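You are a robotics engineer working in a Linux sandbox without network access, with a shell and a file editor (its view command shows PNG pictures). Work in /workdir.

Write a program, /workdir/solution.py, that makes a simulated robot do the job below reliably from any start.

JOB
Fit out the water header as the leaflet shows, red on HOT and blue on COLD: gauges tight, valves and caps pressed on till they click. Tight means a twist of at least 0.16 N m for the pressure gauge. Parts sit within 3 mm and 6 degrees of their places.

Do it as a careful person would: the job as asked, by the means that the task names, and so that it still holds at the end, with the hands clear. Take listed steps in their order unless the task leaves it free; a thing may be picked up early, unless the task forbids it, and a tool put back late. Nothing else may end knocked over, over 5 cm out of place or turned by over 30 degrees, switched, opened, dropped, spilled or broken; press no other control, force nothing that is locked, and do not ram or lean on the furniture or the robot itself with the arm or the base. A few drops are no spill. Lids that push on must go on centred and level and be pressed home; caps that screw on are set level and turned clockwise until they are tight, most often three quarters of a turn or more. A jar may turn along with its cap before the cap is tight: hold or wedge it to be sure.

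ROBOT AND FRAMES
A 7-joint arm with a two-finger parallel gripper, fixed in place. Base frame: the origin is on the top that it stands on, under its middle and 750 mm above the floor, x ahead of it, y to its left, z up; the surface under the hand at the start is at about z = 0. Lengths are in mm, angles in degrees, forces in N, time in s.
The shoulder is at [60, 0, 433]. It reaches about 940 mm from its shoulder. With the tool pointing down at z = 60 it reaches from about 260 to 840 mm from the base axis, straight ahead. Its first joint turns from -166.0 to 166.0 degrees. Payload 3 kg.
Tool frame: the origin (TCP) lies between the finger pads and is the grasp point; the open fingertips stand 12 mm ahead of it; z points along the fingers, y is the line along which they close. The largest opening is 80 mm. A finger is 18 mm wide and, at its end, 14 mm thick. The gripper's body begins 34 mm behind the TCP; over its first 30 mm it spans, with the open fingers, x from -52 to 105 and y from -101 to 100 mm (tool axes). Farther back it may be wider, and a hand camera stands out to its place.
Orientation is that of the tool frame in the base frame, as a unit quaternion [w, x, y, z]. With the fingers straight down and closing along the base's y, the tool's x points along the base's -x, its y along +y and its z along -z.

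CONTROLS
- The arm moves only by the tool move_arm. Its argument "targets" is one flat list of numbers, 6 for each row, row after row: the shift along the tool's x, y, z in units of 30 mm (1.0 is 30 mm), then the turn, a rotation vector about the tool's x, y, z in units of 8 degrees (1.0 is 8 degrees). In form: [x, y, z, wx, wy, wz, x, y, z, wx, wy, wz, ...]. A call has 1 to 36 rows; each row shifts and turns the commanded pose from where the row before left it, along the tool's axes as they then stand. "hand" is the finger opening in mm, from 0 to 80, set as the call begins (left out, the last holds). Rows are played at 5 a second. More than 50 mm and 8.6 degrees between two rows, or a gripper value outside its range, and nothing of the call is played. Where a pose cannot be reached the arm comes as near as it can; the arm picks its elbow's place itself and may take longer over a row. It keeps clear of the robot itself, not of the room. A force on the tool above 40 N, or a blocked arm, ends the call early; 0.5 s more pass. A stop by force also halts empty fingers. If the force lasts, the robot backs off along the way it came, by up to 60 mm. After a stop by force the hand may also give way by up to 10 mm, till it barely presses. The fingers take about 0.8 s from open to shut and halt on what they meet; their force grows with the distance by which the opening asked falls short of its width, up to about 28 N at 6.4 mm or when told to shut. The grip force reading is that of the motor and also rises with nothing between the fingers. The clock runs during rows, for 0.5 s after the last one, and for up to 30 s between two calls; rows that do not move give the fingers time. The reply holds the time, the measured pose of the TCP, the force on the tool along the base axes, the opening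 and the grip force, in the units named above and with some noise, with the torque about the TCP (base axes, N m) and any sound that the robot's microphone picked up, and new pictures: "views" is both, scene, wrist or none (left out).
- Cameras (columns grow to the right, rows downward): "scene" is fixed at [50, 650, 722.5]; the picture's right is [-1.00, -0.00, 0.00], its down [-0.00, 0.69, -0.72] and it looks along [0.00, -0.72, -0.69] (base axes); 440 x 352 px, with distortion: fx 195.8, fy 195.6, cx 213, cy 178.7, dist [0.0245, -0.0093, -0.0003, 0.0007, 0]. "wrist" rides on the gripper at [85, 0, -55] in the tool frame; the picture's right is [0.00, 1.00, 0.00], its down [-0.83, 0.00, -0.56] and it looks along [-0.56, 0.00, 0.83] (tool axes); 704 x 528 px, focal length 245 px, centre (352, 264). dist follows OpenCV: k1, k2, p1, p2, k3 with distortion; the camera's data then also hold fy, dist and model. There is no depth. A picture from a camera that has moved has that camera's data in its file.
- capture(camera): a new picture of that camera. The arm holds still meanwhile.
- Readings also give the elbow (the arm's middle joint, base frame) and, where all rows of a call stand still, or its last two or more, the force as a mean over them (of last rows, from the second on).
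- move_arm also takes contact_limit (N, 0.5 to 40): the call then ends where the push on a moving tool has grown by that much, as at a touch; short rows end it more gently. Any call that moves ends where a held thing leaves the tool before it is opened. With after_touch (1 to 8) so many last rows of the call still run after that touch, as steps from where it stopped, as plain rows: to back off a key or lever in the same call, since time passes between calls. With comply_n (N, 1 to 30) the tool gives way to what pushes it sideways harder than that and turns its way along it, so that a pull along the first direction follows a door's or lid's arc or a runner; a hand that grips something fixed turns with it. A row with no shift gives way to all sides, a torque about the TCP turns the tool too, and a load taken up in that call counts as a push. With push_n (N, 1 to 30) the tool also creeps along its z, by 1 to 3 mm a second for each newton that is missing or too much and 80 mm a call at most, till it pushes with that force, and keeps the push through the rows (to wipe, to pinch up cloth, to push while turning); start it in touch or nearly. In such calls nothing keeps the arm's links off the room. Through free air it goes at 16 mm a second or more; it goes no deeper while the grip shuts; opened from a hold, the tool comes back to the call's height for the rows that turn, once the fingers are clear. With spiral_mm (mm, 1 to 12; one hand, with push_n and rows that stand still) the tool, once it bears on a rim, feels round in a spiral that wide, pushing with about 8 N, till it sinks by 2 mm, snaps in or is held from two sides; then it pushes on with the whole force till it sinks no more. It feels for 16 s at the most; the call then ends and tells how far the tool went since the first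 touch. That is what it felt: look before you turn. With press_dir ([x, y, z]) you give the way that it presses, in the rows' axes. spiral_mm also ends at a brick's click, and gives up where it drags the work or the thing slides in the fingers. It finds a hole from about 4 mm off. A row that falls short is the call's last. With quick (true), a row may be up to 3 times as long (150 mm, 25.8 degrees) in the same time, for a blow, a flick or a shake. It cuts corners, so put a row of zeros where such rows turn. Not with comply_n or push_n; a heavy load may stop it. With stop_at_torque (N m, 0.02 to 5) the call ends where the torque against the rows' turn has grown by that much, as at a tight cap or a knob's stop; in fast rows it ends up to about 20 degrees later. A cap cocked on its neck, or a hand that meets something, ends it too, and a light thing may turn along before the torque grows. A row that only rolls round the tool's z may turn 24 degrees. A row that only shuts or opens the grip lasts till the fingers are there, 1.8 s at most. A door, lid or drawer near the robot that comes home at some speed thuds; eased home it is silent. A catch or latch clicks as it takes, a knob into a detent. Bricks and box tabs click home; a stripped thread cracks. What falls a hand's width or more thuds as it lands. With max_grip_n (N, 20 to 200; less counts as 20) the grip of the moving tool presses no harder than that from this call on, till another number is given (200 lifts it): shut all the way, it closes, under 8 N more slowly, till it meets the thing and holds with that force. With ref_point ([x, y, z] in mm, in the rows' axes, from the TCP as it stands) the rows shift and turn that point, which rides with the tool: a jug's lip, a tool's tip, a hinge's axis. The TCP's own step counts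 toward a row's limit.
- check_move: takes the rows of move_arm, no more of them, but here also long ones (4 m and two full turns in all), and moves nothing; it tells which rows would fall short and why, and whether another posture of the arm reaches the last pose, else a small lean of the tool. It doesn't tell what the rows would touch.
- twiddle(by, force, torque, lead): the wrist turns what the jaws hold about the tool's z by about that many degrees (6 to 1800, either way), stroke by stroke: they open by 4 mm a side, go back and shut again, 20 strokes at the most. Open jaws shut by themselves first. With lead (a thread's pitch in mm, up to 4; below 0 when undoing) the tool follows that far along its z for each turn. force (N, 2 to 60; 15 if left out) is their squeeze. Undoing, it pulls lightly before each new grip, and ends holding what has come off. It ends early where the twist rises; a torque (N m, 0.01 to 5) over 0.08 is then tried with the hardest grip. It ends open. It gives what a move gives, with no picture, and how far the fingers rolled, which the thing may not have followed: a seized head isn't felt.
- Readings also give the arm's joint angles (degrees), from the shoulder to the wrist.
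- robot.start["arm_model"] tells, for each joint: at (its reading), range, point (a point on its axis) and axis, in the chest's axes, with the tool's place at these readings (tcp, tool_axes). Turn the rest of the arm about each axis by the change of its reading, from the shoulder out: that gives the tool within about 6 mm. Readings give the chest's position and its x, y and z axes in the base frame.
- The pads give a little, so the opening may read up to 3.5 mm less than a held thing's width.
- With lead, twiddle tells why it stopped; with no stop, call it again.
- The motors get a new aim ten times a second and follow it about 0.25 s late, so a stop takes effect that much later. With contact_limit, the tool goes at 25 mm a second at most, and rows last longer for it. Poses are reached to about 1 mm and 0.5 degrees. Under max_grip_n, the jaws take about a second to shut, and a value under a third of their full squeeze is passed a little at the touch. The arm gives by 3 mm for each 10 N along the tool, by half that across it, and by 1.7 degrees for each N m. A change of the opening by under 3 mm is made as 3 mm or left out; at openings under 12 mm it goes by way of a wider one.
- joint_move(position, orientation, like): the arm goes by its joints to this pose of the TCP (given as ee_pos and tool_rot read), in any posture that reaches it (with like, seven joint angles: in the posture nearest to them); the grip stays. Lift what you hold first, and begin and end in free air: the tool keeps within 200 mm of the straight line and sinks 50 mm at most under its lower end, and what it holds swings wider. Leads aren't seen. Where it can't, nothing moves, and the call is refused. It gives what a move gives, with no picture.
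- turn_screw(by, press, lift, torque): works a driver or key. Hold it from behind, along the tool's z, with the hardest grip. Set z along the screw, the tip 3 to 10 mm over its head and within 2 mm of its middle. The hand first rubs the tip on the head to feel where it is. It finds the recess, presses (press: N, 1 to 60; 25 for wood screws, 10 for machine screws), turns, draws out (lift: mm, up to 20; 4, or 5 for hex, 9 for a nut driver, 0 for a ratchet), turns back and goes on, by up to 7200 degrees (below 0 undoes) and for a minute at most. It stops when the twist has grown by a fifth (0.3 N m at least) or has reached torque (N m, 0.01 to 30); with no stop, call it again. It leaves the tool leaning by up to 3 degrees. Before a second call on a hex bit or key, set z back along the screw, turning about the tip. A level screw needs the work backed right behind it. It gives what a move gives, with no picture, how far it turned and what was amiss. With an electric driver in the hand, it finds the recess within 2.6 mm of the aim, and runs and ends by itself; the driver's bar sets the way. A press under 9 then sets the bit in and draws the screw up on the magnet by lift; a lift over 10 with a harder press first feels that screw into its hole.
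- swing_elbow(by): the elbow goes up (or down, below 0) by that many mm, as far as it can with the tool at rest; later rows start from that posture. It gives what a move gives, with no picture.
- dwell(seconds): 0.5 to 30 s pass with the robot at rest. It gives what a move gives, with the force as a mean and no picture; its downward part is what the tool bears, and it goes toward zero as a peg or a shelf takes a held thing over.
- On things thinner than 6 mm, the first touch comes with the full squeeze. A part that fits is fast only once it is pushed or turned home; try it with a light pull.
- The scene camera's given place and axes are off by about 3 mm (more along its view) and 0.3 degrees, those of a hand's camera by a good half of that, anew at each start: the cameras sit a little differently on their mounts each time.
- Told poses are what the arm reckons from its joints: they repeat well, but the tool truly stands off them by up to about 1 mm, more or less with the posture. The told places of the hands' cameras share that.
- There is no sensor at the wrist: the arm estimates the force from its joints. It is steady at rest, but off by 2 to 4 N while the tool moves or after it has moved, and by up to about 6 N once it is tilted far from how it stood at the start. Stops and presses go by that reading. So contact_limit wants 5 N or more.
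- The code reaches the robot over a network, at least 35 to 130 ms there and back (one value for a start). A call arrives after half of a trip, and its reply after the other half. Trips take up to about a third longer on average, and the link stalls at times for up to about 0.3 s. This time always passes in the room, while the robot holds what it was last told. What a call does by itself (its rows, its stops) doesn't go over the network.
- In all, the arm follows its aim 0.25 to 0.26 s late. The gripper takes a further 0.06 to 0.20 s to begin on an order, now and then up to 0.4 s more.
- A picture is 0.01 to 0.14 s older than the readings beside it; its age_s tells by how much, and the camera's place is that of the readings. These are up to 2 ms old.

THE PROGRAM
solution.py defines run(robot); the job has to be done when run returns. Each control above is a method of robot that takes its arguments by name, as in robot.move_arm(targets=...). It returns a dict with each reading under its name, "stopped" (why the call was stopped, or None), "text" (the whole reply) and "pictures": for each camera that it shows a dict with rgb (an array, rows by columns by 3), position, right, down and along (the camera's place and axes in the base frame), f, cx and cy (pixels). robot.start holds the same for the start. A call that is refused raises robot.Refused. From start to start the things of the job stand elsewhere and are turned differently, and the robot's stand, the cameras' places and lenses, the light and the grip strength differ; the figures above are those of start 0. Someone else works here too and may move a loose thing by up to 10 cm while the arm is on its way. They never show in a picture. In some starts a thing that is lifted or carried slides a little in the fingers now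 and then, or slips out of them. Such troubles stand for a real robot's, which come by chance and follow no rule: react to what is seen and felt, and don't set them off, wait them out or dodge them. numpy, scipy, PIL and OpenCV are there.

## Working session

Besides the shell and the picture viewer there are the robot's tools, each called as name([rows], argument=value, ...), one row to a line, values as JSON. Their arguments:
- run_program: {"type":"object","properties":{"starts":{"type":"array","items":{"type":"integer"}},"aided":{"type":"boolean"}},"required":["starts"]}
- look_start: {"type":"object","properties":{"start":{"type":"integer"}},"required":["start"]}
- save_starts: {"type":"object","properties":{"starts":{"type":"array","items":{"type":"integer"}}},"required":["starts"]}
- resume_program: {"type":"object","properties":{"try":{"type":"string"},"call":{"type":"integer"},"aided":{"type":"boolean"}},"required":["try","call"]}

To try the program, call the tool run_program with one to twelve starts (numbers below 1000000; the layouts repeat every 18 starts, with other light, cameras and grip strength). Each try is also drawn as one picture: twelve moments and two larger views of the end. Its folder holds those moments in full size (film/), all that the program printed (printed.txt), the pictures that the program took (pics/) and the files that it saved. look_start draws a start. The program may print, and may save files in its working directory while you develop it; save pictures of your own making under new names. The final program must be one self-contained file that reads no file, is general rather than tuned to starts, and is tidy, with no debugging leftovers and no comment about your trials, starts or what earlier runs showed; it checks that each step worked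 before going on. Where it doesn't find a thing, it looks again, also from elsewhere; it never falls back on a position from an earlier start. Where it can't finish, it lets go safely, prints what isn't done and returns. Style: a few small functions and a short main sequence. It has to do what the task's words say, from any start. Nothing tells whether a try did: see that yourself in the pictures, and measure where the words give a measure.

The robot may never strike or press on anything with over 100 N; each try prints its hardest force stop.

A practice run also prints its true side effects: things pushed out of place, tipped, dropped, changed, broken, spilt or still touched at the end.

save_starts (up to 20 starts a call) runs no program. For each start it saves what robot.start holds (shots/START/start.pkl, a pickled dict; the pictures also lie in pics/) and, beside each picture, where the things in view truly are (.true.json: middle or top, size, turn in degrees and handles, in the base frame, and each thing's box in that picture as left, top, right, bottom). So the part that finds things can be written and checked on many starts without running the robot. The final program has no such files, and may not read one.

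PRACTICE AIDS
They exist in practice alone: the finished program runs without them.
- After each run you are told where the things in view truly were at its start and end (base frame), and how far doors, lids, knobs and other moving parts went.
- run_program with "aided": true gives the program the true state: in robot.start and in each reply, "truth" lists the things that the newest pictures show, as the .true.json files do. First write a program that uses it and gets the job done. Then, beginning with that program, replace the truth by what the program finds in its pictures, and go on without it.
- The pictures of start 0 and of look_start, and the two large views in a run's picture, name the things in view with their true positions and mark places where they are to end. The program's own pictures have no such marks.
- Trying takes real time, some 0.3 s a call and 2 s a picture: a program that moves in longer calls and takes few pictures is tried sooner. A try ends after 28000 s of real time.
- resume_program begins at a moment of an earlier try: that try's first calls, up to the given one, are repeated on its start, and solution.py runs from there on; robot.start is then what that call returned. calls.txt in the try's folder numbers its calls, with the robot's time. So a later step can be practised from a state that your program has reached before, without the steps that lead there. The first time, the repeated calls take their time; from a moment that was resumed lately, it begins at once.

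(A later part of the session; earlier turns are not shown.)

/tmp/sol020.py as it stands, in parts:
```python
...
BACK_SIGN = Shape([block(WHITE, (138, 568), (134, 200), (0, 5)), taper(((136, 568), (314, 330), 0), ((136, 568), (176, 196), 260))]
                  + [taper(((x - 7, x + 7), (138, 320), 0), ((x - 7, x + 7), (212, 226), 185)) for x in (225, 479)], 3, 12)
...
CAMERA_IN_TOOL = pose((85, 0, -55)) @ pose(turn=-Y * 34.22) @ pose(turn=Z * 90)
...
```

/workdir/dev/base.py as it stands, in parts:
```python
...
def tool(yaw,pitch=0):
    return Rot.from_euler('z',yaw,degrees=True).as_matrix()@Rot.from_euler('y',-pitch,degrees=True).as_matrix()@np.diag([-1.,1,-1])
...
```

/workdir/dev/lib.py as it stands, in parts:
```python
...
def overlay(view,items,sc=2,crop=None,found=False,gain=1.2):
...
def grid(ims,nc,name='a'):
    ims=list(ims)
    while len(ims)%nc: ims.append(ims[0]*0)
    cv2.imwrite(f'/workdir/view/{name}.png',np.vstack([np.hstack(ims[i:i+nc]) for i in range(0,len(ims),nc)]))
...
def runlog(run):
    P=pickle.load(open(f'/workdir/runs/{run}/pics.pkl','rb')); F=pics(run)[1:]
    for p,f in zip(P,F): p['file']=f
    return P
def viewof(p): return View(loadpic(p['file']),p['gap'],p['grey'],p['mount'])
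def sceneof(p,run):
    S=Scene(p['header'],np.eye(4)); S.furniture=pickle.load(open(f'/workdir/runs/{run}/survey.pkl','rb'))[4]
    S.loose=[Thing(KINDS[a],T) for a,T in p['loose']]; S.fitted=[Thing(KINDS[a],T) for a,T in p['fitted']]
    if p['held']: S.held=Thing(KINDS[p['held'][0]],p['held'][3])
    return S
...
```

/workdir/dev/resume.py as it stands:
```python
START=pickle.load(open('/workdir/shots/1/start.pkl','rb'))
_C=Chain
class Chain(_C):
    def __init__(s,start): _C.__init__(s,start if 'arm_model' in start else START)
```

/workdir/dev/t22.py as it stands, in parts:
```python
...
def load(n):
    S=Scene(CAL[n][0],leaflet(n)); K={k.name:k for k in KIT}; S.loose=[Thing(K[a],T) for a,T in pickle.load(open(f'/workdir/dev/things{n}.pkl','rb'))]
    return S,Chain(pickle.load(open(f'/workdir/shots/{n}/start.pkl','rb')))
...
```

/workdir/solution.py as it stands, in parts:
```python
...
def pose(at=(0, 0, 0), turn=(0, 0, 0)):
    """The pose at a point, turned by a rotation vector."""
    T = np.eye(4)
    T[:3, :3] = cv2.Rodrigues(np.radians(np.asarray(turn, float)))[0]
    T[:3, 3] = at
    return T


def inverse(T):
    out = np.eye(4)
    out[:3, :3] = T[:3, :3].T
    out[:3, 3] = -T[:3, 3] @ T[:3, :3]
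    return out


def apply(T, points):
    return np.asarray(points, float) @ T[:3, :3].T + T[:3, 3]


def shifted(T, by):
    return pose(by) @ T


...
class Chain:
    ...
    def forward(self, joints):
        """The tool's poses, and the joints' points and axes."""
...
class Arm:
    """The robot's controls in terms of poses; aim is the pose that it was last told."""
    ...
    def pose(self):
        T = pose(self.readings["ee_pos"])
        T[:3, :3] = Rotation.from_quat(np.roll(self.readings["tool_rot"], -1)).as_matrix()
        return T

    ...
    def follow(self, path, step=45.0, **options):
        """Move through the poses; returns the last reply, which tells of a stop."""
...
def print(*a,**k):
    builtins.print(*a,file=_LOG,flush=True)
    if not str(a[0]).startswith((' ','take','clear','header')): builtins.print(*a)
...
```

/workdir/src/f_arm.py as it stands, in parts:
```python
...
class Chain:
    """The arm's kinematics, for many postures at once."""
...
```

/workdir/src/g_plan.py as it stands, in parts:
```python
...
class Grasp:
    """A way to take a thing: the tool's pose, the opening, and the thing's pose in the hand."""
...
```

run_program(starts=[1,12,5,2], aided=true)

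```text
start 1: the program ran to its end; ended at 1164 s after 685 calls; force stops 1, the hardest at 40 N; side effects: none; picture: runs/022_start1/film.png
truly, at the start (base frame, mm): red pipe stub middle [271.0, 188.0, 45.0], turned -70.0 degrees; red pipe stub middle [255.0, 235.0, 45.0], turned -70.0 degrees; red pipe stub middle [238.0, 282.0, 45.0], turned -70.0 degrees; blue pipe stub middle [614.0, -107.0, 45.0], turned -14.0 degrees; blue pipe stub middle [662.0, -119.0, 45.0], turned -14.0 degrees; blue pipe stub middle [711.0, -131.0, 45.0], turned -14.0 degrees; red valve middle [351.0, 65.0, 11.0], turned 16.0 degrees; test cap middle [148.0, 311.0, 14.0], turned -118.0 degrees; red valve middle [261.0, 459.0, 11.0], turned -163.0 degrees; test cap middle [300.0, 113.0, 14.0], turned 69.0 degrees; red valve middle [300.0, 361.0, 11.0], turned 19.0 degrees; test cap middle [377.0, 329.0, 14.0], turned 15.0 degrees; blue valve middle [447.0, -246.0, 11.0], turned 88.0 degrees; test cap middle [544.0, -397.0, 14.0], turned -176.0 degrees; blue valve middle [731.0, -274.0, 11.0], turned -173.0 degrees; test cap middle [350.0, -115.0, 14.0], turned 81.0 degrees
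truly, at the end (base frame, mm): red pipe stub middle [535.0, 146.0, 134.0], turned -65.0 degrees; red pipe stub middle [482.0, 199.0, 134.0], turned -58.0 degrees; red pipe stub middle [429.0, 252.0, 134.0], turned -93.0 degrees; blue pipe stub middle [370.0, 193.0, 134.0], turned -106.0 degrees; blue pipe stub middle [422.0, 140.0, 134.0], turned -101.0 degrees; blue pipe stub middle [476.0, 87.0, 134.0], turned -56.0 degrees; red valve middle [425.0, 248.0, 85.0], turned -41.0 degrees; test cap middle [370.0, 193.0, 170.0], turned 161.0 degrees; red valve middle [531.0, 142.0, 85.0], turned -44.0 degrees; test cap middle [429.0, 252.0, 170.0], turned 106.0 degrees; red valve middle [478.0, 195.0, 85.0], turned -45.0 degrees; test cap middle [476.0, 87.0, 170.0], turned -93.0 degrees; blue valve middle [472.0, 83.0, 85.0], turned -44.0 degrees; test cap middle [482.0, 199.0, 170.0], turned 126.0 degrees; blue valve middle [366.0, 189.0, 85.0], turned -45.0 degrees; test cap middle [422.0, 140.0, 170.0], turned 62.0 degrees
All parts are fitted.
calls 685 t 1164.3 cpu 89

start 12: the program ran to its end; ended at 3309 s after 2133 calls; force stops 0; side effects: none; picture: runs/022_start12/film.png
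truly, at the start (base frame, mm): red pipe stub middle [435.0, 100.0, 45.0], turned -90.0 degrees; red pipe stub middle [435.0, 150.0, 45.0], turned -90.0 degrees; red pipe stub middle [435.0, 200.0, 45.0], turned -90.0 degrees; blue pipe stub middle [421.0, -411.0, 45.0], turned -92.0 degrees; blue pipe stub middle [420.0, -461.0, 45.0], turned -92.0 degrees; blue pipe stub middle [418.0, -511.0, 45.0], turned -92.0 degrees; red valve middle [285.0, -162.0, 11.0], turned -121.0 degrees; test cap middle [204.0, 113.0, 14.0], turned 132.0 degrees; red valve middle [272.0, -65.0, 11.0], turned -70.0 degrees; test cap middle [403.0, 330.0, 14.0], turned -29.0 degrees; red valve middle [522.0, 178.0, 11.0], turned -178.0 degrees; test cap middle [434.0, 408.0, 14.0], turned 125.0 degrees; blue valve middle [90.0, -385.0, 11.0], turned 86.0 degrees; test cap middle [189.0, -67.0, 14.0], turned 89.0 degrees; blue valve middle [496.0, -409.0, 11.0], turned 150.0 degrees; test cap middle [319.0, -316.0, 14.0], turned 109.0 degrees
truly, at the end (base frame, mm): red pipe stub middle [482.0, -175.0, 134.0], turned -148.0 degrees; red pipe stub middle [482.0, -25.0, 134.0], turned -85.0 degrees; red pipe stub middle [481.0, -100.0, 134.0], turned 91.0 degrees; blue pipe stub middle [398.0, -100.0, 134.0], turned -76.0 degrees; blue pipe stub middle [399.0, -175.0, 134.0], turned -112.0 degrees; blue pipe stub middle [398.0, -25.0, 134.0], turned 46.0 degrees; red valve middle [476.0, -25.0, 85.0], turned -90.0 degrees; test cap middle [398.0, -25.0, 170.0], turned 124.0 degrees; red valve middle [476.0, -175.0, 85.0], turned -89.0 degrees; test cap middle [481.0, -100.0, 170.0], turned -106.0 degrees; red valve middle [476.0, -100.0, 85.0], turned -89.0 degrees; test cap middle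 [338.0, 346.0, 13.0], turned 32.0 degrees; blue valve middle [392.0, -25.0, 85.0], turned -90.0 degrees; test cap middle [398.0, -100.0, 170.0], turned 100.0 degrees; blue valve middle [392.0, -100.0, 85.0], turned -91.0 degrees; test cap middle [481.0, -175.0, 170.0], turned 114.0 degrees
blue valve on COLD outlet 3: the part slipped out of the fingers
NOT HOME red stub on HOT outlet 1 False
blue stub on COLD outlet 1: the part slipped out of the fingers
blue stub on COLD outlet 1: the part slipped out of the fingers
cap on HOT outlet 1: the part slipped out of the fingers
SLID cap [0.52 1.26 4.34] [ -1.62 -46.6   -4.08] 0.26
cap on HOT outlet 3: the cap sits askew in the fingers
SLID cap [ 9.5   0.19 -2.92] [  0.74 -44.81   1.9 ] 0.63
cap on HOT outlet 3: the cap sits askew in the fingers
MOVED cap [336.69 346.38  18.12]
SLID cap [ 1.58 -0.11 -2.9 ] [  0.02 -10.24   1.09] 0.7
SLID cap [-7.27 -0.18  6.55] [  0.07 -29.12   0.11] 0.83
cap on COLD outlet 2: the part slipped out of the fingers
MOVED cap [257.73 457.89  13.6 ]
SLID cap [-2.36 -0.06  1.65] [ 0.   14.9   0.35] 0.74
cap on COLD outlet 3: no cap could be brought upright into the hand
cap on COLD outlet 3: no cap could be brought upright into the hand
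cap on COLD outlet 3: no cap could be brought upright into the hand
cap on COLD outlet 3: no cap could be brought upright into the hand
cap on COLD outlet 3: no cap could be brought upright into the hand
cap on COLD outlet 3: no cap could be brought upright into the hand
cap on COLD outlet 3: no cap could be brought upright into the hand
cap on COLD outlet 3: no cap could be brought upright into the hand
Stopped: cap on COLD outlet 3 could not be fitted. Not done: cap on COLD outlet 3
calls 2133 t 3309.1 cpu 198

start 5: the program crashed; ended at 1345 s after 776 calls; force stops 1, the hardest at 40 N; side effects: none; picture: runs/022_start5/film.png
truly, at the start (base frame, mm): red pipe stub middle [284.0, 271.0, 45.0], turned -51.0 degrees; red pipe stub middle [252.0, 310.0, 45.0], turned -51.0 degrees; red pipe stub middle [221.0, 349.0, 45.0], turned -51.0 degrees; blue pipe stub middle [628.0, -76.0, 45.0], turned -51.0 degrees; blue pipe stub middle [659.0, -115.0, 45.0], turned -51.0 degrees; blue pipe stub middle [691.0, -153.0, 45.0], turned -51.0 degrees; red valve middle [287.0, -38.0, 11.0], turned 126.0 degrees; test cap middle [212.0, 192.0, 14.0], turned 96.0 degrees; red valve middle [170.0, 435.0, 11.0], turned 48.0 degrees; test cap middle [319.0, 337.0, 14.0], turned -87.0 degrees; red valve middle [132.0, 270.0, 11.0], turned -157.0 degrees; test cap middle [-55.0, 263.0, 14.0], turned 82.0 degrees; blue valve middle [574.0, -191.0, 11.0], turned -5.0 degrees; test cap middle [462.0, -51.0, 14.0], turned 109.0 degrees; blue valve middle [383.0, -219.0, 11.0], turned -123.0 degrees; test cap middle [381.0, 32.0, 14.0], turned 84.0 degrees
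truly, at the end (base frame, mm): red pipe stub middle [500.0, 111.0, 134.0], turned 0.0 degrees; red pipe stub middle [446.0, 164.0, 134.0], turned -38.0 degrees; red pipe stub middle [392.0, 219.0, 135.0], turned -7.0 degrees; blue pipe stub middle [333.0, 159.0, 137.0], turned -133.0 degrees; blue pipe stub middle [387.0, 105.0, 134.0], turned 70.0 degrees; blue pipe stub middle [442.0, 52.0, 134.0], turned -129.0 degrees; red valve middle [389.0, 213.0, 86.0], turned -44.0 degrees; test cap middle [332.0, 160.0, 172.0], turned -1.0 degrees; red valve middle [443.0, 160.0, 85.0], turned -44.0 degrees; test cap middle [387.0, 105.0, 170.0], turned -100.0 degrees; red valve middle [496.0, 107.0, 85.0], turned -44.0 degrees; test cap middle [284.0, 224.0, 14.0], turned 159.0 degrees; blue valve middle [330.0, 154.0, 87.0], turned -43.0 degrees; test cap middle [391.0, 220.0, 171.0], turned 166.0 degrees; blue valve middle [437.0, 48.0, 85.0], turned -44.0 degrees; test cap middle [500.0, 111.0, 170.0], turned -41.0 degrees
3] [ 112.82    3.23    0.2   165.83   12.79   25.47 -170.61]
REFUSED [   5.2   46.    88.6  162.4  -57.6   54.6 -120.9] [   5.12   22.54   44.27  158.97  -14.5    43.29 -124.28]
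cap on COLD outlet 3: a move was stopped: the force on the tool passed its limit at 40 N (the readings are from after the stop); the commanded pose is now the measured one
Traceback (most recent call last):
  File "solution.py", line 1553, in run
    _run(robot); f=_F[0]
    ~~~~^^^^^^^
  File "solution.py", line 1511, in run
    fitter.fit_part(to_do[0])
    ~~~~~~~~~~~~~~~^^^^^^^^^^
  File "solution.py", line 1484, in fit_part
    self.fetch(step)
    ~~~~~~~~~~^^^^^^
  File "solution.py", line 1362, in fetch
    things = self.find(step.kind)
  File "solution.py", line 1239, in find
    self.search(lambda: not self.scene.missing(stray), place * [1, 1, 0], 220, (90, 250))
    ~~~~~~~~~~~^^^^^^^^^^^^^^^^^^^^^^^^^^^^^^^^^^^^^^^^^^^^^^^^^^^^^^^^^^^^^^^^^^^^^^^^^^
  File "solution.py", line 1230, in search
    self.scene.update([self.look_down(spot, heading(self.scene.header[:, 0]) + turn)])
    ~~~~~~~~~~~~~~~~~^^^^^^^^^^^^^^^^^^^^^^^^^^^^^^^^^^^^^^^^^^^^^^^^^^^^^^^^^^^^^^^^^
  File "solution.py", line 767, in update
    self.seek(views, kind, usual)
    ~~~~~~~~~^^^^^^^^^^^^^^^^^^^^
  File "solution.py", line 751, in seek
    self.admit(views, [settle(best_views(views, thing), thing) for stance in stances if self.missing(kind) > 0
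                       ~~~~~~^^^^^^^^^^^^^^^^^^^^^^^^^^^^^^^^^
  File "solution.py", line 643, in settle
    return Thing(kind, fit(views, kind.shape, T, frame, slack, reaches))
                       ~~~^^^^^^^^^^^^^^^^^^^^^^^^^^^^^^^^^^^^^^^^^^^^^
  File "solution.py", line 498, in fit
    return nudged(guess, frame, adjust(views, shape, lambda _, s: nudged(guess, frame, s), slack, reaches))
                                ~~~~~~^^^^^^^^^^^^^^^^^^^^^^^^^^^^^^^^^^^^^^^^^^^^^^^^^^^^^^^^^^^^^^^^^^^^
  File "solution.py", line 489, in adjust
    miss = misses(step)
  File "solution.py", line 486, in misses
    return np.concatenate([misfit(v, b, placed(v, s * slack)) for v, b in zip(views, borders)])
           ~~~~~~~~~~~~~~^^^^^^^^^^^^^^^^^^^^^^^^^^^^^^^^^^^^^^^^^^^^^^^^^^^^^^^^^^^^^^^^^^^^^^
ValueError: need at least one array to concatenate

start 2: the program ran to its end; ended at 468 s after 172 calls; force stops 1, the hardest at 40 N; side effects: none; picture: runs/022_start2/film.png
truly, at the start (base frame, mm): red pipe stub middle [166.0, 449.0, 45.0], turned -45.0 degrees; red pipe stub middle [131.0, 484.0, 45.0], turned -45.0 degrees; red pipe stub middle [95.0, 520.0, 45.0], turned -45.0 degrees; blue pipe stub middle [508.0, 85.0, 45.0], turned -45.0 degrees; blue pipe stub middle [543.0, 50.0, 45.0], turned -45.0 degrees; blue pipe stub middle [579.0, 15.0, 45.0], turned -45.0 degrees; red valve middle [191.0, 206.0, 11.0], turned -109.0 degrees; test cap middle [42.0, 329.0, 14.0], turned -72.0 degrees; red valve middle [93.0, 632.0, 11.0], turned -87.0 degrees; test cap middle [244.0, 460.0, 14.0], turned 42.0 degrees; red valve middle [205.0, 524.0, 11.0], turned -90.0 degrees; test cap middle [-63.0, 400.0, 14.0], turned 99.0 degrees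; blue valve middle [560.0, 156.0, 11.0], turned -46.0 degrees; test cap middle [373.0, 86.0, 14.0], turned 79.0 degrees; blue valve middle [698.0, 20.0, 11.0], turned -5.0 degrees; test cap middle [267.0, 90.0, 14.0], turned 77.0 degrees
truly, at the end (base frame, mm): red pipe stub middle [166.0, 449.0, 45.0], turned -45.0 degrees; red pipe stub middle [131.0, 484.0, 45.0], turned -45.0 degrees; red pipe stub middle [95.0, 520.0, 45.0], turned -45.0 degrees; blue pipe stub middle [508.0, 85.0, 45.0], turned -45.0 degrees; blue pipe stub middle [543.0, 50.0, 45.0], turned -45.0 degrees; blue pipe stub middle [579.0, 15.0, 45.0], turned -45.0 degrees; red valve middle [191.0, 206.0, 11.0], turned -109.0 degrees; test cap middle [42.0, 329.0, 14.0], turned -72.0 degrees; red valve middle [284.0, 390.0, 85.0], turned -45.0 degrees; test cap middle [-205.0, 423.0, 14.0], turned 39.0 degrees; red valve middle [205.0, 524.0, 11.0], turned -90.0 degrees; test cap middle [-63.0, 400.0, 14.0], turned 99.0 degrees; blue valve middle [560.0, 156.0, 11.0], turned -46.0 degrees; test cap middle [373.0, 86.0, 14.0], turned 79.0 degrees; blue valve middle [698.0, 20.0, 11.0], turned -5.0 degrees; test cap middle [267.0, 90.0, 14.0], turned 77.0 degrees
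making room: a move was stopped: stopped in row 4: the force on the tool passed its limit at 40 N (the readings are from after the stop); the commanded pose is now the measured one
red valve on HOT outlet 2: a move fell short
red valve on HOT outlet 2: a move fell short
red valve on HOT outlet 2: a move fell short
red valve on HOT outlet 2: a move fell short
red valve on HOT outlet 2: a move fell short
red valve on HOT outlet 2: a move fell short
red valve on HOT outlet 2: a move fell short
red valve on HOT outlet 2: a move fell short
Stopped: red valve on HOT outlet 2 could not be fitted. Not done: red valve on HOT outlet 2, red valve on HOT outlet 3, blue valve on COLD outlet 1, blue valve on COLD outlet 2, blue valve on COLD outlet 3, red stub on HOT outlet 1, red stub on HOT outlet 2, red stub on HOT outlet 3, blue stub on COLD outlet 1, blue stub on COLD outlet 2, blue stub on COLD outlet 3, cap on HOT outlet 1, cap on HOT outlet 2, cap on HOT outlet 3, cap on COLD outlet 1, cap on COLD outlet 2, cap on COLD outlet 3
calls 172 t 467.9 cpu 45
```

```bash
cd /workdir; for r in 1 5 2; do echo == $r; grep -n -B7 -A3 -E "passed its limit" runs/022_start$r/log.txt | cut -c1-210 | grep -v "^.*a move was stopped" | head -30; done; grep -c REFUSED runs/022*/log.txt; grep REFUSED runs/022*/log.txt | head -20
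```

```text
== 1
296- #252 move_arm {'contact_limit': 7} t 537.6 p [ 74.6  41.4 120.5] F [-3.8, 0.1, 3.7] gap 23.0 j [ 16  28   0 135   0  17 -28] stopped in row 9: the force on the tool changed by as much as was asked; the com
297-   foot 67.85576012572557 mouth 72.5 seat 56.5
298- #253 move_arm {} t 538.8 p [ 74.8  41.7 119.4] F [-5.1, -0.4, 7.8] gap 23.0 j [ 16  28   0 135   0  17 -28]  
299- #254 move_arm {} t 540.0 p [ 75.   41.4 115.2] F [-3.6, 2.4, 6.1] gap 23.0 j [ 16  29   1 135   0  16 -29]  
300- #255 move_arm {} t 541.2 p [ 75.   41.5 114.4] F [-5.4, 1.3, 11.4] gap 23.0 j [ 16  29   1 135   0  16 -29]  
301- #256 move_arm {} t 542.4 p [ 74.8  41.7 113.6] F [-6.5, 1.1, 14.9] gap 23.0 j [ 16  29   1 135   0  16 -29]  
302- #257 move_arm {} t 543.6 p [ 74.9  41.8 112.7] F [-6.8, 0.3, 20.2] gap 23.0 j [ 16  30   1 135   0  16 -28]  
303: #258 move_arm {} t 544.6 p [ 74.7  41.6 108.6] F [-0.9, 1.3, 0.9] gap 23.0 j [ 16  30   0 135   0  15 -28] stopped in row 3: the force on the tool passed its limit at 40 N (the readings are from af {'heard
304-   pressed 55.95700478781043 snap 0.9
305- #259 move_arm {} t 545.6 p [ 74.7  41.6 108.6] F [-1.0, 1.3, 0.7] gap 23.0 j [ 16  30   0 135   0  15 -28]  {'stops so far': '1, the hardest at 40 N'}
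306- #260 move_arm {'hand': 43.0} t 546.6 p [ 74.6  41.5 108.5] F [-1.2, 1.2, 0.5] gap 43.3 j [ 16  30   0 135   0  15 -28]  {'stops so far': '1, the hardest at 40 N'}
== 5
933- #761 move_arm {'contact_limit': 8} t 1321.9 p [-424.8 -242.9   19.9] F [1.7, -1.6, 0.4] gap 43.5 j [  85   40   11  151  -54    8 -122]  
934- #762 move_arm {'hand': 0.0} t 1323.6 p [-424.7 -242.8   20. ] F [1.8, -1.1, -0.1] gap 24.9 j [  85   40   11  151  -54    8 -122]  
935- #763 move_arm {} t 1325.3 p [-424.4 -243.1   49.6] F [1.3, -0.6, -3.3] gap 24.9 j [  79   34   17  155  -51   11 -126]  
936- #764 move_arm {} t 1328.4 p [-424.3 -243.   199.1] F [2.2, -0.9, -2.5] gap 24.9 j [   5   46   89  162  -58   55 -121]  
937-REFUSED [   5.2   46.    88.6  162.4  -57.6   54.6 -120.9] [   5.12   22.54   44.27  158.97  -14.5    43.29 -124.28]
938- #765 move_arm {} t 1331.6 p [-230.8 -127.7  125.5] F [0.9, -1.2, -0.7] gap 24.9 j [ -20   41   60  157  -42   53 -104]  
939- #766 swing_elbow {'by': 200} t 1333.4 p [-231.3 -127.9  125.6] F [2.2, -1.5, -2.1] gap 24.9 j [  22   18   31  159   -3   42 -133]  {'out of reach, approached as far as the arm can': 'row 1'}
940: #767 joint_move {} t 1335.2 p [-24.1 -36.  188.1] F [-6.1, 8.1, 7.6] gap 24.1 j [   8    4   10  157   29   36 -138] the force on the tool passed its limit at 40 N (the readings are from after the stop); t
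942- #768 move_arm {} t 1336.3 p [-23.1 -36.1 226.1] F [2.1, 0.3, -1.8] gap 0.0 j [   7   -4    9  158   26   43 -134] stopped in row 2: the held thing left the tool; the commanded pose is now the measured one 
943- #769 move_arm {} t 1337.3 p [-23.1 -35.8 265.6] F [2.0, -0.2, -2.3] gap 0.0 j [   7  -11    9  157   24   50 -132]  {'stops so far': '1, the hardest at 40 N'}
944- #770 move_arm {'hand': 80.0} t 1339.0 p [-22.9 -36.  266.5] F [1.5, -0.1, -2.1] gap 79.5 j [   7  -11    9  157   24   50 -132]  {'stops so far': '1, the hardest at 40 N'}
== 2
41-header [311.06 310.7 ] -44.99527647247193 missing {}
42-clear blue valve [280.12  66.31  14.96] (5, -134.80896597318903, 0, 8, 0, 10)
43- #41 move_arm {'hand': 35.0} t 71.4 p [-290.   -60.3  269.9] F [-1.4, 1.1, -0.7] gap 34.7 j [ 83   6   5 137   9  46  36]  
44- #42 joint_move {} t 73.6 p [-176.5   40.9  266.8] F [-2.0, 0.9, 0.1] gap 34.7 j [ 70   7   1 135   4  43 -22]  
45- #43 joint_move {} t 75.8 p [-34.9 103.8 264.4] F [-3.2, 1.1, 1.2] gap 34.7 j [ 56   9  -2 134  -1  40 -80]  
46- #44 joint_move {} t 78.0 p [122.  120.7 262.7] F [-1.4, 0.3, -0.3] gap 34.7 j [  36   11    0  132   -7   37 -137]  
47- #45 joint_move {} t 80.2 p [279.8  89.9 261.6] F [-1.5, 1.3, -2.1] gap 34.7 j [  21   12   -1  131  -12   34 -195]  
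48: #46 move_arm {} t 81.4 p [281.9 101.6 199.9] F [0.0, 0.0, 4.2] gap 34.7 j [  19   21    0  132  -14   20 -193] stopped in row 4: the force on the tool passed its limit at 40 N (the readings are from af {'st
50- #47 move_arm {} t 82.5 p [281.2 100.7 237.9] F [-1.1, 1.5, -2.0] gap 34.7 j [  18   16    2  131  -14   26 -194]  {'stops so far': '1, the hardest at 40 N'}
51-take gauge on HOT [ 430.15 -184.52   19.52] 0 [ 28. 329.   0.   0.   0.  18.] 0.0 True
52- #48 move_arm {'hand': 68.0} t 85.6 p [281.2 100.7 238. ] F [-1.1, 1.5, -2.0] gap 67.5 j [  18   16    2  131  -14   26 -194]  {'stops so far': '1, the hardest at 40 N'}
runs/022_start1/log.txt:0
runs/022_start12/log.txt:0
runs/022_start2/log.txt:0
runs/022_start5/log.txt:2
runs/022_start5/log.txt:REFUSED [  59.3    1.3   22.3  163.     3.6   30.  -117.3] [ 112.82    3.23    0.2   165.83   12.79   25.47 -170.61]
runs/022_start5/log.txt:REFUSED [   5.2   46.    88.6  162.4  -57.6   54.6 -120.9] [   5.12   22.54   44.27  158.97  -14.5    43.29 -124.28]
```

```bash
cd /workdir && sed -n 1,60p runs/022_start2/log.txt | cut -c1-170 | tail -28; grep -n -B6 -A6 "fell short" runs/022_start2/log.txt | cut -c1-200 | head -30; ls runs/022_start2/pics | head -30; python3 - <<'E'
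exec(open('/workdir/dev/lib.py').read())
P=runlog('022_start2'); ims=[]
for i in (3,4,7,10):
    p=P[i-1]; v=viewof(p); h=P[11]['header']
    ims.append(overlay(v,[(BACK_SIGN,h)],sc=1.1))
grid(ims,2)
E
```

```text
 #33 joint_move {} t 45.2 p [536.6  -0.5 269.9] F [-1.5, 3.1, 0.9] gap 80.1 j [  4   6  -2 136 -10  46 -36]  
 #34 move_arm {} t 46.3 p [536.7  -0.2 269.8] F [-1.5, 3.1, 0.8] gap 80.1 j [  4   6  -2 136 -10  46 -36]  
 #35 picture 10
 #36 move_arm {'hand': 80.0} t 47.6 p [536.7  -0.2 269.9] F [-1.5, 3.1, 0.9] gap 80.1 j [  4   6  -2 136 -10  46 -36]  
 #37 joint_move {} t 49.8 p [396.2 334.1 269.3] F [-1.6, 1.4, 0.5] gap 80.1 j [ 42   6   2 136  -1  46   0]  
 #38 joint_move {} t 52.6 p [ 65.  473.3 269.7] F [-1.6, 0.2, -1.1] gap 80.1 j [ 83   6   5 137   9  46  36]  
 #39 move_arm {} t 54.4 p [ 63.9 473.9 269.8] F [-2.2, -0.3, -0.6] gap 80.1 j [ 83   6   5 137   9  46  36]  
 #40 picture 11
header [311.06 310.7 ] -44.99527647247193 missing {}
clear blue valve [280.12  66.31  14.96] (5, -134.80896597318903, 0, 8, 0, 10)
 #41 move_arm {'hand': 35.0} t 71.4 p [-290.   -60.3  269.9] F [-1.4, 1.1, -0.7] gap 34.7 j [ 83   6   5 137   9  46  36]  
 #42 joint_move {} t 73.6 p [-176.5   40.9  266.8] F [-2.0, 0.9, 0.1] gap 34.7 j [ 70   7   1 135   4  43 -22]  
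 #43 joint_move {} t 75.8 p [-34.9 103.8 264.4] F [-3.2, 1.1, 1.2] gap 34.7 j [ 56   9  -2 134  -1  40 -80]  
 #44 joint_move {} t 78.0 p [122.  120.7 262.7] F [-1.4, 0.3, -0.3] gap 34.7 j [  36   11    0  132   -7   37 -137]  
 #45 joint_move {} t 80.2 p [279.8  89.9 261.6] F [-1.5, 1.3, -2.1] gap 34.7 j [  21   12   -1  131  -12   34 -195]  
 #46 move_arm {} t 81.4 p [281.9 101.6 199.9] F [0.0, 0.0, 4.2] gap 34.7 j [  19   21    0  132  -14   20 -193] stopped in row 4: the force on the tool passed its limit a
making room: a move was stopped: stopped in row 4: the force on the tool passed its limit at 40 N (the readings are from after the stop); the commanded pose is now the me
 #47 move_arm {} t 82.5 p [281.2 100.7 237.9] F [-1.1, 1.5, -2.0] gap 34.7 j [  18   16    2  131  -14   26 -194]  {'stops so far': '1, the hardest at 40 N'}
take gauge on HOT [ 430.15 -184.52   19.52] 0 [ 28. 329.   0.   0.   0.  18.] 0.0 True
 #48 move_arm {'hand': 68.0} t 85.6 p [281.2 100.7 238. ] F [-1.1, 1.5, -2.0] gap 67.5 j [  18   16    2  131  -14   26 -194]  {'stops so far': '1, the hardest at 40 N'}
 #49 joint_move {} t 87.7 p [339.3  37.6 219.3] F [-1.2, 1.5, -0.2] gap 67.5 j [   8   16    2  135  -11   24 -141]  {'stops so far': '1, the hardest at 40 N'}
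 #50 joint_move {} t 89.8 p [383.9 -33.3 201.8] F [0.8, 1.7, 1.0] gap 67.5 j [  1  15   1 140  -7  22 -89]  {'stops so far': '1, the hardest at 40 N'}
 #51 joint_move {} t 91.8 p [ 414.7 -108.7  185.9] F [0.1, 2.1, 1.5] gap 67.5 j [ -7  15   0 144  -3  20 -38]  {'stops so far': '1, the hardest at 40 N'}
 #52 joint_move {} t 93.9 p [ 429.9 -184.6  172. ] F [-0.6, 1.3, 1.4] gap 67.5 j [-15  14  -1 148   0  18  14]  {'stops so far': '1, the hardest at 40 N'}
 #53 move_arm {} t 95.1 p [ 430.1 -184.1   97.5] F [-0.2, 0.8, 0.3] gap 67.5 j [-15  28  -1 144   1   8  14]  {'stops so far': '1, the hardest at 40 N'}
 #54 picture 12
 #55 move_arm {} t 96.4 p [ 430.6 -184.8   82.6] F [-2.9, 1.5, 1.1] gap 67.5 j [-16  31   0 143   1   6  14]  {'stops so far': '1, the hardest at 40 N'}
 #56 move_arm {'contact_limit': 8} t 99.3 p [ 430.6 -184.3   32.2] F [-0.9, 0.0, -0.6] gap 67.5 j [-16  40   0 139   1   1  14]  {'stops so far': '1, the hardest at 40 N'
177-   on seat 0.9 0.88 0.66
178-   seen red valve on HOT outlet 1 [ 0.38 -0.07  0.47] [ 0.06 -0.77  0.43]
179-take red valve on HOT outlet 2 [ -12.46 -154.17   14.99] 90 [ 28.  72. -30.   0.   0.  18.] 16.4 False
180- #151 move_arm {'hand': 75.0} t 435.0 p [-74.3  42.7 154.4] F [-1.7, 2.8, -1.3] gap 75.0 j [ 60  18   0 145   0  16  15]  {'stops so far': '1, the hardest at 40 N'}
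181- #152 joint_move {} t 436.4 p [ -13.6 -152.6  135.4] F [-1.0, 3.2, 0.9] gap 75.0 j [ 58  11   2 161 -11  38  -2]  {'stops so far': '1, the hardest at 40 N'}
182- #153 move_arm {} t 437.4 p [ -13.7 -153.   111.8] F [-2.5, 1.7, -0.1] gap 75.0 j [ 58  16   1 160 -12  34  -1]  {'out of reach, approached as far as the arm can': "row 2 (row 2: the arm would mee
183:red valve on HOT outlet 2: a move fell short
184- #154 move_arm {} t 438.5 p [ -13.1 -152.8  151.7] F [-3.4, 2.0, -0.1] gap 75.0 j [ 57   7   3 162 -10  41  -3]  {'stops so far': '1, the hardest at 40 N'}
185-take red valve on HOT outlet 2 [ -12.46 -154.17   14.99] 90 [ 28.  72. -30.   0.   0.  18.] 16.4 False
186- #155 move_arm {'hand': 75.0} t 440.9 p [ -12.8 -152.8  110.4] F [-1.6, 1.7, -0.4] gap 75.0 j [ 57  17   2 160 -12  34   0]  {'out of reach, approached as far as the arm can': "row 6 (row 6: the a
187:red valve on HOT outlet 2: a move fell short
188- #156 move_arm {} t 442.0 p [ -12.8 -153.3  150.4] F [-2.1, 2.1, 1.8] gap 75.0 j [ 56   8   4 162 -10  41  -2]  {'stops so far': '1, the hardest at 40 N'}
189-take red valve on HOT outlet 2 [ -12.46 -154.17   14.99] 90 [ 28.  72. -30.   0.   0.  18.] 16.4 False
190- #157 move_arm {'hand': 75.0} t 444.5 p [ -13.  -152.7  112. ] F [-4.2, 3.4, -0.6] gap 75.0 j [ 56  16   3 160 -12  34  -1]  {'out of reach, approached as far as the arm can': "row 6 (row 6: the a
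191:red valve on HOT outlet 2: a move fell short
192- #158 move_arm {} t 445.6 p [ -12.8 -153.1  151.6] F [-1.7, 3.6, 0.5] gap 75.0 j [ 55   7   4 162 -10  41  -3]  {'stops so far': '1, the hardest at 40 N'}
193-take red valve on HOT outlet 2 [ -12.46 -154.17   14.99] 90 [ 28.  72. -30.   0.   0.  18.] 16.4 False
194- #159 move_arm {'hand': 75.0} t 448.1 p [ -13.8 -152.8  111.2] F [-2.6, 2.5, 1.2] gap 75.0 j [ 59  17   1 160 -12  34   0]  {'out of reach, approached as far as the arm can': "row 6 (row 6: the ar
195:red valve on HOT outlet 2: a move fell short
196- #160 move_arm {} t 449.1 p [ -14.1 -153.3  151.3] F [-3.9, 2.8, 0.6] gap 75.0 j [ 58   7   2 162 -10  41  -2]  {'stops so far': '1, the hardest at 40 N'}
197-take red valve on HOT outlet 2 [ -12.46 -154.17   14.99] 90 [ 28.  72. -30.   0.   0.  18.] 16.4 False
198- #161 move_arm {'hand': 75.0} t 451.7 p [ -12.9 -153.3  110.7] F [-0.8, 2.0, 0.5] gap 75.0 j [ 58  17   2 160 -12  34  -1]  {'out of reach, approached as far as the arm can': "row 6 (row 6: the ar
199:red valve on HOT outlet 2: a move fell short
200- #162 move_arm {} t 452.7 p [ -12.4 -153.2  150.2] F [-2.4, 3.7, 0.4] gap 75.0 j [ 57   8   3 162 -10  40  -3]  {'stops so far': '1, the hardest at 40 N'}
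201-take red valve on HOT outlet 2 [ -12.46 -154.17   14.99] 90 [ 28.  72. -30.   0.   0.  18.] 16.4 False
202- #163 move_arm {'hand': 75.0} t 455.3 p [ -13.5 -151.9  111.4] F [-3.6, 2.2, 1.0] gap 75.0 j [ 57  17   2 160 -13  34   0]  {'out of reach, approached as far as the arm can': "row 6 (row 6: the ar
203:red valve on HOT outlet 2: a move fell short
204- #164 move_arm {} t 456.3 p [ -12.6 -152.7  151.3] F [-2.5, 2.5, -0.6] gap 75.0 j [ 56   7   4 162 -10  41  -2]  {'stops so far': '1, the hardest at 40 N'}
205-take red valve on HOT outlet 2 [ -12.46 -154.17   14.99] 90 [ 28.  72. -30.   0.   0.  18.] 16.4 False
206- #165 move_arm {'hand': 75.0} t 458.8 p [ -13.2 -153.2  111.7] F [-1.8, 1.6, 0.4] gap 75.0 j [ 56  16   3 160 -12  34   0]  {'out of reach, approached as far as the arm can': "row 6 (row 6: the ar
000_scene.json
000_scene.png
000_wrist.json
000_wrist.png
006_wrist.json
006_wrist.png
008_wrist.json
008_wrist.png
010_wrist.json
010_wrist.png
013_wrist.json
013_wrist.png
015_wrist.json
015_wrist.png
017_wrist.json
017_wrist.png
024_wrist.json
024_wrist.png
030_wrist.json
030_wrist.png
036_wrist.json
036_wrist.png
042_wrist.json
042_wrist.png
048_wrist.json
048_wrist.png
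066_wrist.json
066_wrist.png
077_wrist.json
077_wrist.png
```

View /workdir/view/a.png

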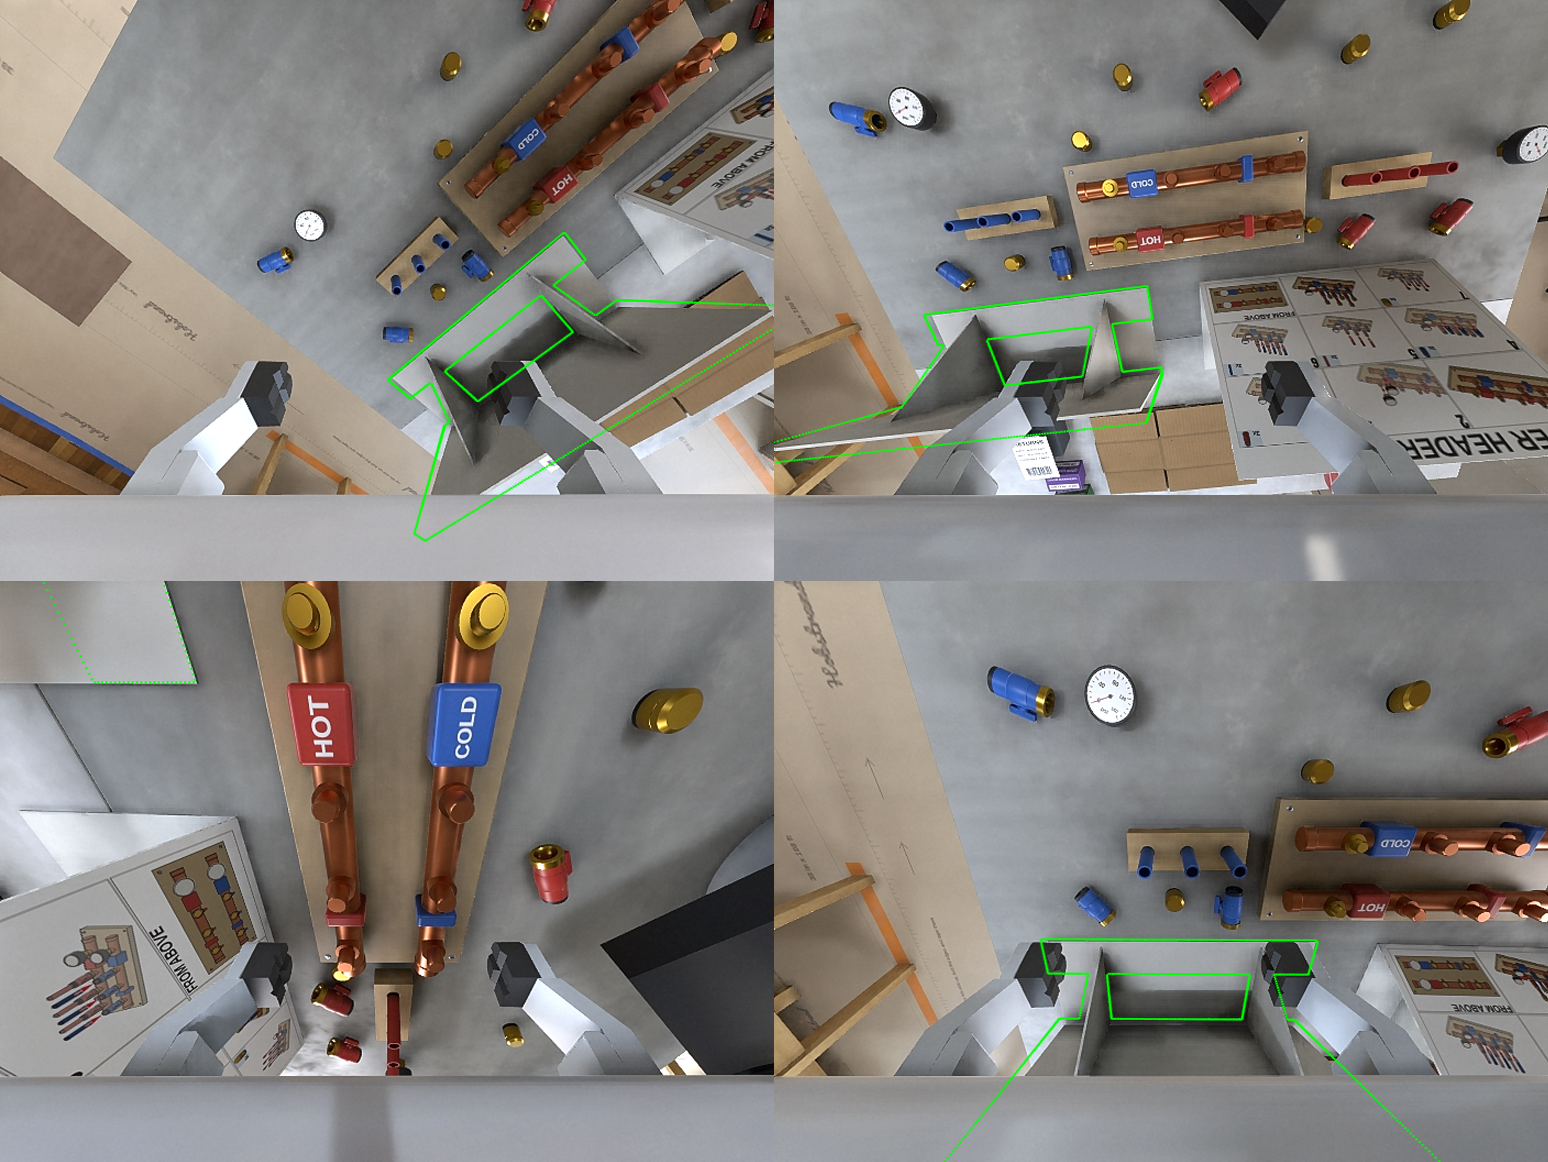

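```bash
cd /workdir && cat src/*.py dev/resume.py > solution.py && sed -i '1a import pickle' solution.py && cat >> solution.py <<'E'
np.set_printoptions(precision=1,suppress=True,linewidth=200)
def run(robot):
    arm=Arm(robot); H=inverse(pose((311.06,310.7,0),-Z*45))
    print((H@arm.pose)[:3])
    for k in range(12):
        r=arm.follow([shifted(arm.aim,-Z*15)],step=5,contact_limit=6)
        print(apply(H,arm.pose[:3,3]),H[:3,:3]@r['wrist_force'],H[:3,:3]@r['wrist_torque'],arm.joints,(r['stopped'] or '')[:50])
        if r['stopped']: break
    robot.capture(camera='scene'); robot.capture(camera='wrist')
    print(apply(H,arm.chain.forward(np.array([arm.joints]))[1][0]))
E
```

```text
(no output)
```

resume_program(try="022_start2", call=45)

```text
start 2: the program crashed; ended at 80 s after 0 calls; force stops 0; side effects: none; picture: runs/023_start2/film.png
truly, at the start (base frame, mm): red pipe stub middle [166.0, 449.0, 45.0], turned -45.0 degrees; red pipe stub middle [131.0, 484.0, 45.0], turned -45.0 degrees; red pipe stub middle [95.0, 520.0, 45.0], turned -45.0 degrees; blue pipe stub middle [508.0, 85.0, 45.0], turned -45.0 degrees; blue pipe stub middle [543.0, 50.0, 45.0], turned -45.0 degrees; blue pipe stub middle [579.0, 15.0, 45.0], turned -45.0 degrees; red valve middle [191.0, 206.0, 11.0], turned -109.0 degrees; test cap middle [42.0, 329.0, 14.0], turned -72.0 degrees; red valve middle [93.0, 632.0, 11.0], turned -87.0 degrees; test cap middle [244.0, 460.0, 14.0], turned 42.0 degrees; red valve middle [205.0, 524.0, 11.0], turned -90.0 degrees; test cap middle [-63.0, 400.0, 14.0], turned 99.0 degrees; blue valve middle [560.0, 156.0, 11.0], turned -46.0 degrees; test cap middle [373.0, 86.0, 14.0], turned 79.0 degrees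; blue valve middle [698.0, 20.0, 11.0], turned -5.0 degrees; test cap middle [267.0, 90.0, 14.0], turned 77.0 degrees
truly, at the end (base frame, mm): red pipe stub middle [166.0, 449.0, 45.0], turned -45.0 degrees; red pipe stub middle [131.0, 484.0, 45.0], turned -45.0 degrees; red pipe stub middle [95.0, 520.0, 45.0], turned -45.0 degrees; blue pipe stub middle [508.0, 85.0, 45.0], turned -45.0 degrees; blue pipe stub middle [543.0, 50.0, 45.0], turned -45.0 degrees; blue pipe stub middle [579.0, 15.0, 45.0], turned -45.0 degrees; red valve middle [191.0, 206.0, 11.0], turned -109.0 degrees; test cap middle [42.0, 329.0, 14.0], turned -72.0 degrees; red valve middle [93.0, 632.0, 11.0], turned -87.0 degrees; test cap middle [244.0, 460.0, 14.0], turned 42.0 degrees; red valve middle [205.0, 524.0, 11.0], turned -90.0 degrees; test cap middle [-63.0, 400.0, 14.0], turned 99.0 degrees; blue valve middle [560.0, 156.0, 11.0], turned -46.0 degrees; test cap middle [373.0, 86.0, 14.0], turned 79.0 degrees; blue valve middle [698.0, 20.0, 11.0], turned -5.0 degrees; test cap middle [267.0, 90.0, 14.0], turned 77.0 degrees
Traceback (most recent call last):
  File "solution.py", line 1518, in <module>
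    START=pickle.load(open('/workdir/shots/1/start.pkl','rb'))
          ^^^^^^
NameError: name 'pickle' is not defined. Did you forget to import 'pickle'?
```

```bash
cd /workdir && sed -i '1i import pickle' dev/resume.py && cat > dev/exp5.py <<'E'
np.set_printoptions(precision=1,suppress=True,linewidth=200)
def run(robot):
    arm=Arm(robot); H=inverse(pose((311.06,310.7,0),-Z*45))
    print((H@arm.pose)[:3])
    for k in range(12):
        r=arm.follow([shifted(arm.aim,-Z*15)],step=5,contact_limit=6)
        print(apply(H,arm.pose[:3,3]),H[:3,:3]@r['wrist_force'],H[:3,:3]@r['wrist_torque'],arm.joints,(r['stopped'] or '')[:50])
        if r['stopped']: break
    robot.capture(camera='scene'); robot.capture(camera='wrist')
    print(apply(H,arm.chain.forward(np.array([arm.joints]))[1][0]))
E
cat src/*.py dev/resume.py dev/exp5.py > solution.py
```

```text
(no output)
```

resume_program(try="022_start2", call=45)

```text
start 2: the program ran to its end; ended at 87 s after 6 calls; force stops 0; side effects: ret leaflet is still touched; picture: runs/024_start2/film.png
truly, at the start (base frame, mm): red pipe stub middle [166.0, 449.0, 45.0], turned -45.0 degrees; red pipe stub middle [131.0, 484.0, 45.0], turned -45.0 degrees; red pipe stub middle [95.0, 520.0, 45.0], turned -45.0 degrees; blue pipe stub middle [508.0, 85.0, 45.0], turned -45.0 degrees; blue pipe stub middle [543.0, 50.0, 45.0], turned -45.0 degrees; blue pipe stub middle [579.0, 15.0, 45.0], turned -45.0 degrees; red valve middle [191.0, 206.0, 11.0], turned -109.0 degrees; test cap middle [42.0, 329.0, 14.0], turned -72.0 degrees; red valve middle [93.0, 632.0, 11.0], turned -87.0 degrees; test cap middle [244.0, 460.0, 14.0], turned 42.0 degrees; red valve middle [205.0, 524.0, 11.0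], turned -90.0 degrees; test cap middle [-63.0, 400.0, 14.0], turned 99.0 degrees; blue valve middle [560.0, 156.0, 11.0], turned -46.0 degrees; test cap middle [373.0, 86.0, 14.0], turned 79.0 degrees; blue valve middle [698.0, 20.0, 11.0], turned -5.0 degrees; test cap middle [267.0, 90.0, 14.0], turned 77.0 degrees
truly, at the end (base frame, mm): red pipe stub middle [166.0, 449.0, 45.0], turned -45.0 degrees; red pipe stub middle [131.0, 484.0, 45.0], turned -45.0 degrees; red pipe stub middle [95.0, 520.0, 45.0], turned -45.0 degrees; blue pipe stub middle [508.0, 85.0, 45.0], turned -45.0 degrees; blue pipe stub middle [543.0, 50.0, 45.0], turned -45.0 degrees; blue pipe stub middle [579.0, 15.0, 45.0], turned -45.0 degrees; red valve middle [191.0, 206.0, 11.0], turned -109.0 degrees; test cap middle [42.0, 329.0, 14.0], turned -72.0 degrees; red valve middle [93.0, 632.0, 11.0], turned -87.0 degrees; test cap middle [244.0, 460.0, 14.0], turned 42.0 degrees; red valve middle [205.0, 524.0, 11.0], turned -90.0 degrees; test cap middle [-63.0, 400.0, 14.0], turned 99.0 degrees; blue valve middle [560.0, 156.0, 11.0], turned -46.0 degrees; test cap middle [373.0, 86.0, 14.0], turned 79.0 degrees; blue valve middle [698.0, 20.0, 11.0], turned -5.0 degrees; test cap middle [267.0, 90.0, 14.0], turned 77.0 degrees
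[[ -0.    1.    0.1 279.8]
 [  1.    0.    0.   89.8]
 [ -0.    0.1  -1.  261.5]]
[279.5  89.9 246.2] [-0.4  0.3 -0.1] [-0.2  0.1 -0.1] [  20.6   14.4   -0.7  131.1  -13.2   31.8 -194.3] 
[279.5  89.9 230.9] [-2.7 -0.1 -2. ] [-0.2 -0.3 -0.2] [  20.6   16.4   -0.8  131.2  -13.9   29.9 -193.6] 
[279.5  89.9 216.3] [0.1 0.4 0.9] [-0.2 -0.   0.1] [  20.6   18.3   -1.   131.1  -14.6   28.1 -192.9] 
[279.5  90.6 211.5] [-0.4 -0.5  1.1] [ 0.   0.1 -0.2] [  20.4   18.9   -0.9  131.4  -15.    26.5 -192.5] stopped in row 4: the force on the tool changed by
[[  42.1 -397.3  433.2]
 [  42.1 -397.3  433.2]
 [  84.7 -304.2  732.2]
 [ 118.3 -233.8  705.5]
 [ 232.3    2.1  412.8]
 [ 232.3    2.1  412.8]
 [ 265.5   89.2  310.3]]
```

```bash
cd /workdir && grep -h "out of reach" runs/0*/log.txt | sed 's/.*out of reach//' | cut -c1-200 | sed 's/row [0-9]*//g' | sort | uniq -c | sort -rn | head; python3 - <<'E'
exec(open('/workdir/dev/lib.py').read())
P=runlog('022_start2'); p=P[-2]; S=sceneof(p,'022_start2'); H=S.header
C=Chain(pickle.load(open('/workdir/shots/2/start.pkl','rb')))
print(C.shoulder, len(P))
t=min(S.loose,key=lambda t:np.linalg.norm(apply(inverse(H),t.centre)-(-12,-154,15)))
g=Grasp(t,28.5,72,-30); print(t.centre,g.tool)
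T=shifted(g.tool,Z*(111-g.tool[2,3]))
print(apply(T,[[85,0,-55],[0,100,-60],[0,-100,-60],[0,0,-150]]), apply(T@CAMERA_IN_TOOL,[[14,14,-25],[-14,-14,-25],[14,-14,-25],[-14,14,-25]]))
print(C.forward(np.array([[58,16,1,160,-12,34,-1.]]))[1][0])
E
```

```text
     11 , approached as far as the arm can': " (: the arm would meet the robot's body; short by 6.0 mm and 4.0 degrees)"}
      6 , approached as far as the arm can': ' (: joint 6, 7 at its end (1 is at the shoulder); short by 37.0 mm and 0.0 degrees)'}
      6 , approached as far as the arm can': " (: the arm would meet the robot's body; short by 3.0 mm and 4.0 degrees)"}
      6 , approached as far as the arm can': " (: the arm would meet the robot's body; short by 25.0 mm and 0.0 degrees)", 'stops so far': '1, the hardest at 40 N'}
      5 , approached as far as the arm can': ' (: joint 6, 7 at its end (1 is at the shoulder); short by 30.0 mm and 0.0 degrees)'}
      2 , approached as far as the arm can': ''}
      2 , approached as far as the arm can': " (: the arm would meet the robot's body; short by 23.0 mm and 0.0 degrees)", 'stops so far': '1, the hardest at 40 N'}
      1 , approached as far as the arm can': ' (: joint 6, 7 at its end (1 is at the shoulder); short by 7.0 mm and 4.0 degrees)'}
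      1 , approached as far as the arm can': ' (: joint 6, 7 at its end (1 is at the shoulder); short by 7.0 mm and 4.0 degrees)', 'heard': 'thud'}
      1 , approached as far as the arm can': ' (: joint 6, 7 at its end (1 is at the shoulder); short by 38.0 mm and 0.0 degrees)'}
[59.9   0.01  0.  ] 25
[193.24 210.48  14.99] [[ -0.27  -0.95  -0.15 193.81]
 [ -0.82   0.31  -0.48 212.24]
 [  0.5    0.    -0.87  20.69]
 [  0.     0.     0.     1.  ]]
[[179.56 168.39 201.13]
 [107.98 271.68 162.96]
 [298.19 209.87 162.96]
 [216.99 283.57 240.9 ]] [[169.99 184.24 227.09]
 [187.99 149.03 225.03]
 [161.36 157.69 225.03]
 [196.62 175.59 227.09]]
[[ 59.9    0.01 433.2 ]
 [ 59.9    0.01 433.2 ]
 [106.02  73.89 736.99]
 [146.79 141.93 714.3 ]
 [201.51 236.39 336.95]
 [201.51 236.39 336.95]
 [210.18 257.24 200.26]]
```

View /workdir/runs/024_start2/pics/001_scene.png

```text
The path /workdir/runs/024_start2/pics/001_scene.png does not exist. Please provide a valid path.
```

```bash
cd /workdir && ls runs/024_start2/pics runs/024_start2/film; python3 - <<'E'
import cv2,numpy as np,glob
a=cv2.imread(sorted(glob.glob('/workdir/runs/022_start2/film/*'))[-3]); print(a.shape)
b=cv2.imread(sorted(glob.glob('/workdir/runs/024_start2/pics/*scene.png'))[-1]); b=cv2.resize(b,None,fx=a.shape[0]/b.shape[0],fy=a.shape[0]/b.shape[0])
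cv2.imwrite('/workdir/view/a.png',np.hstack([a,b]))
E
```

```text
runs/024_start2/film:
00_78s.png
01_78s.png
02_84s.png
03_84s.png
04_84s.png
05_84s.png
06_87s.png
07_87s.png
08_87s.png
09_87s.png
10_87s.png
11_87s.png

runs/024_start2/pics:
063_scene.json
063_scene.png
064_wrist.json
064_wrist.png
(400, 640, 3)
```

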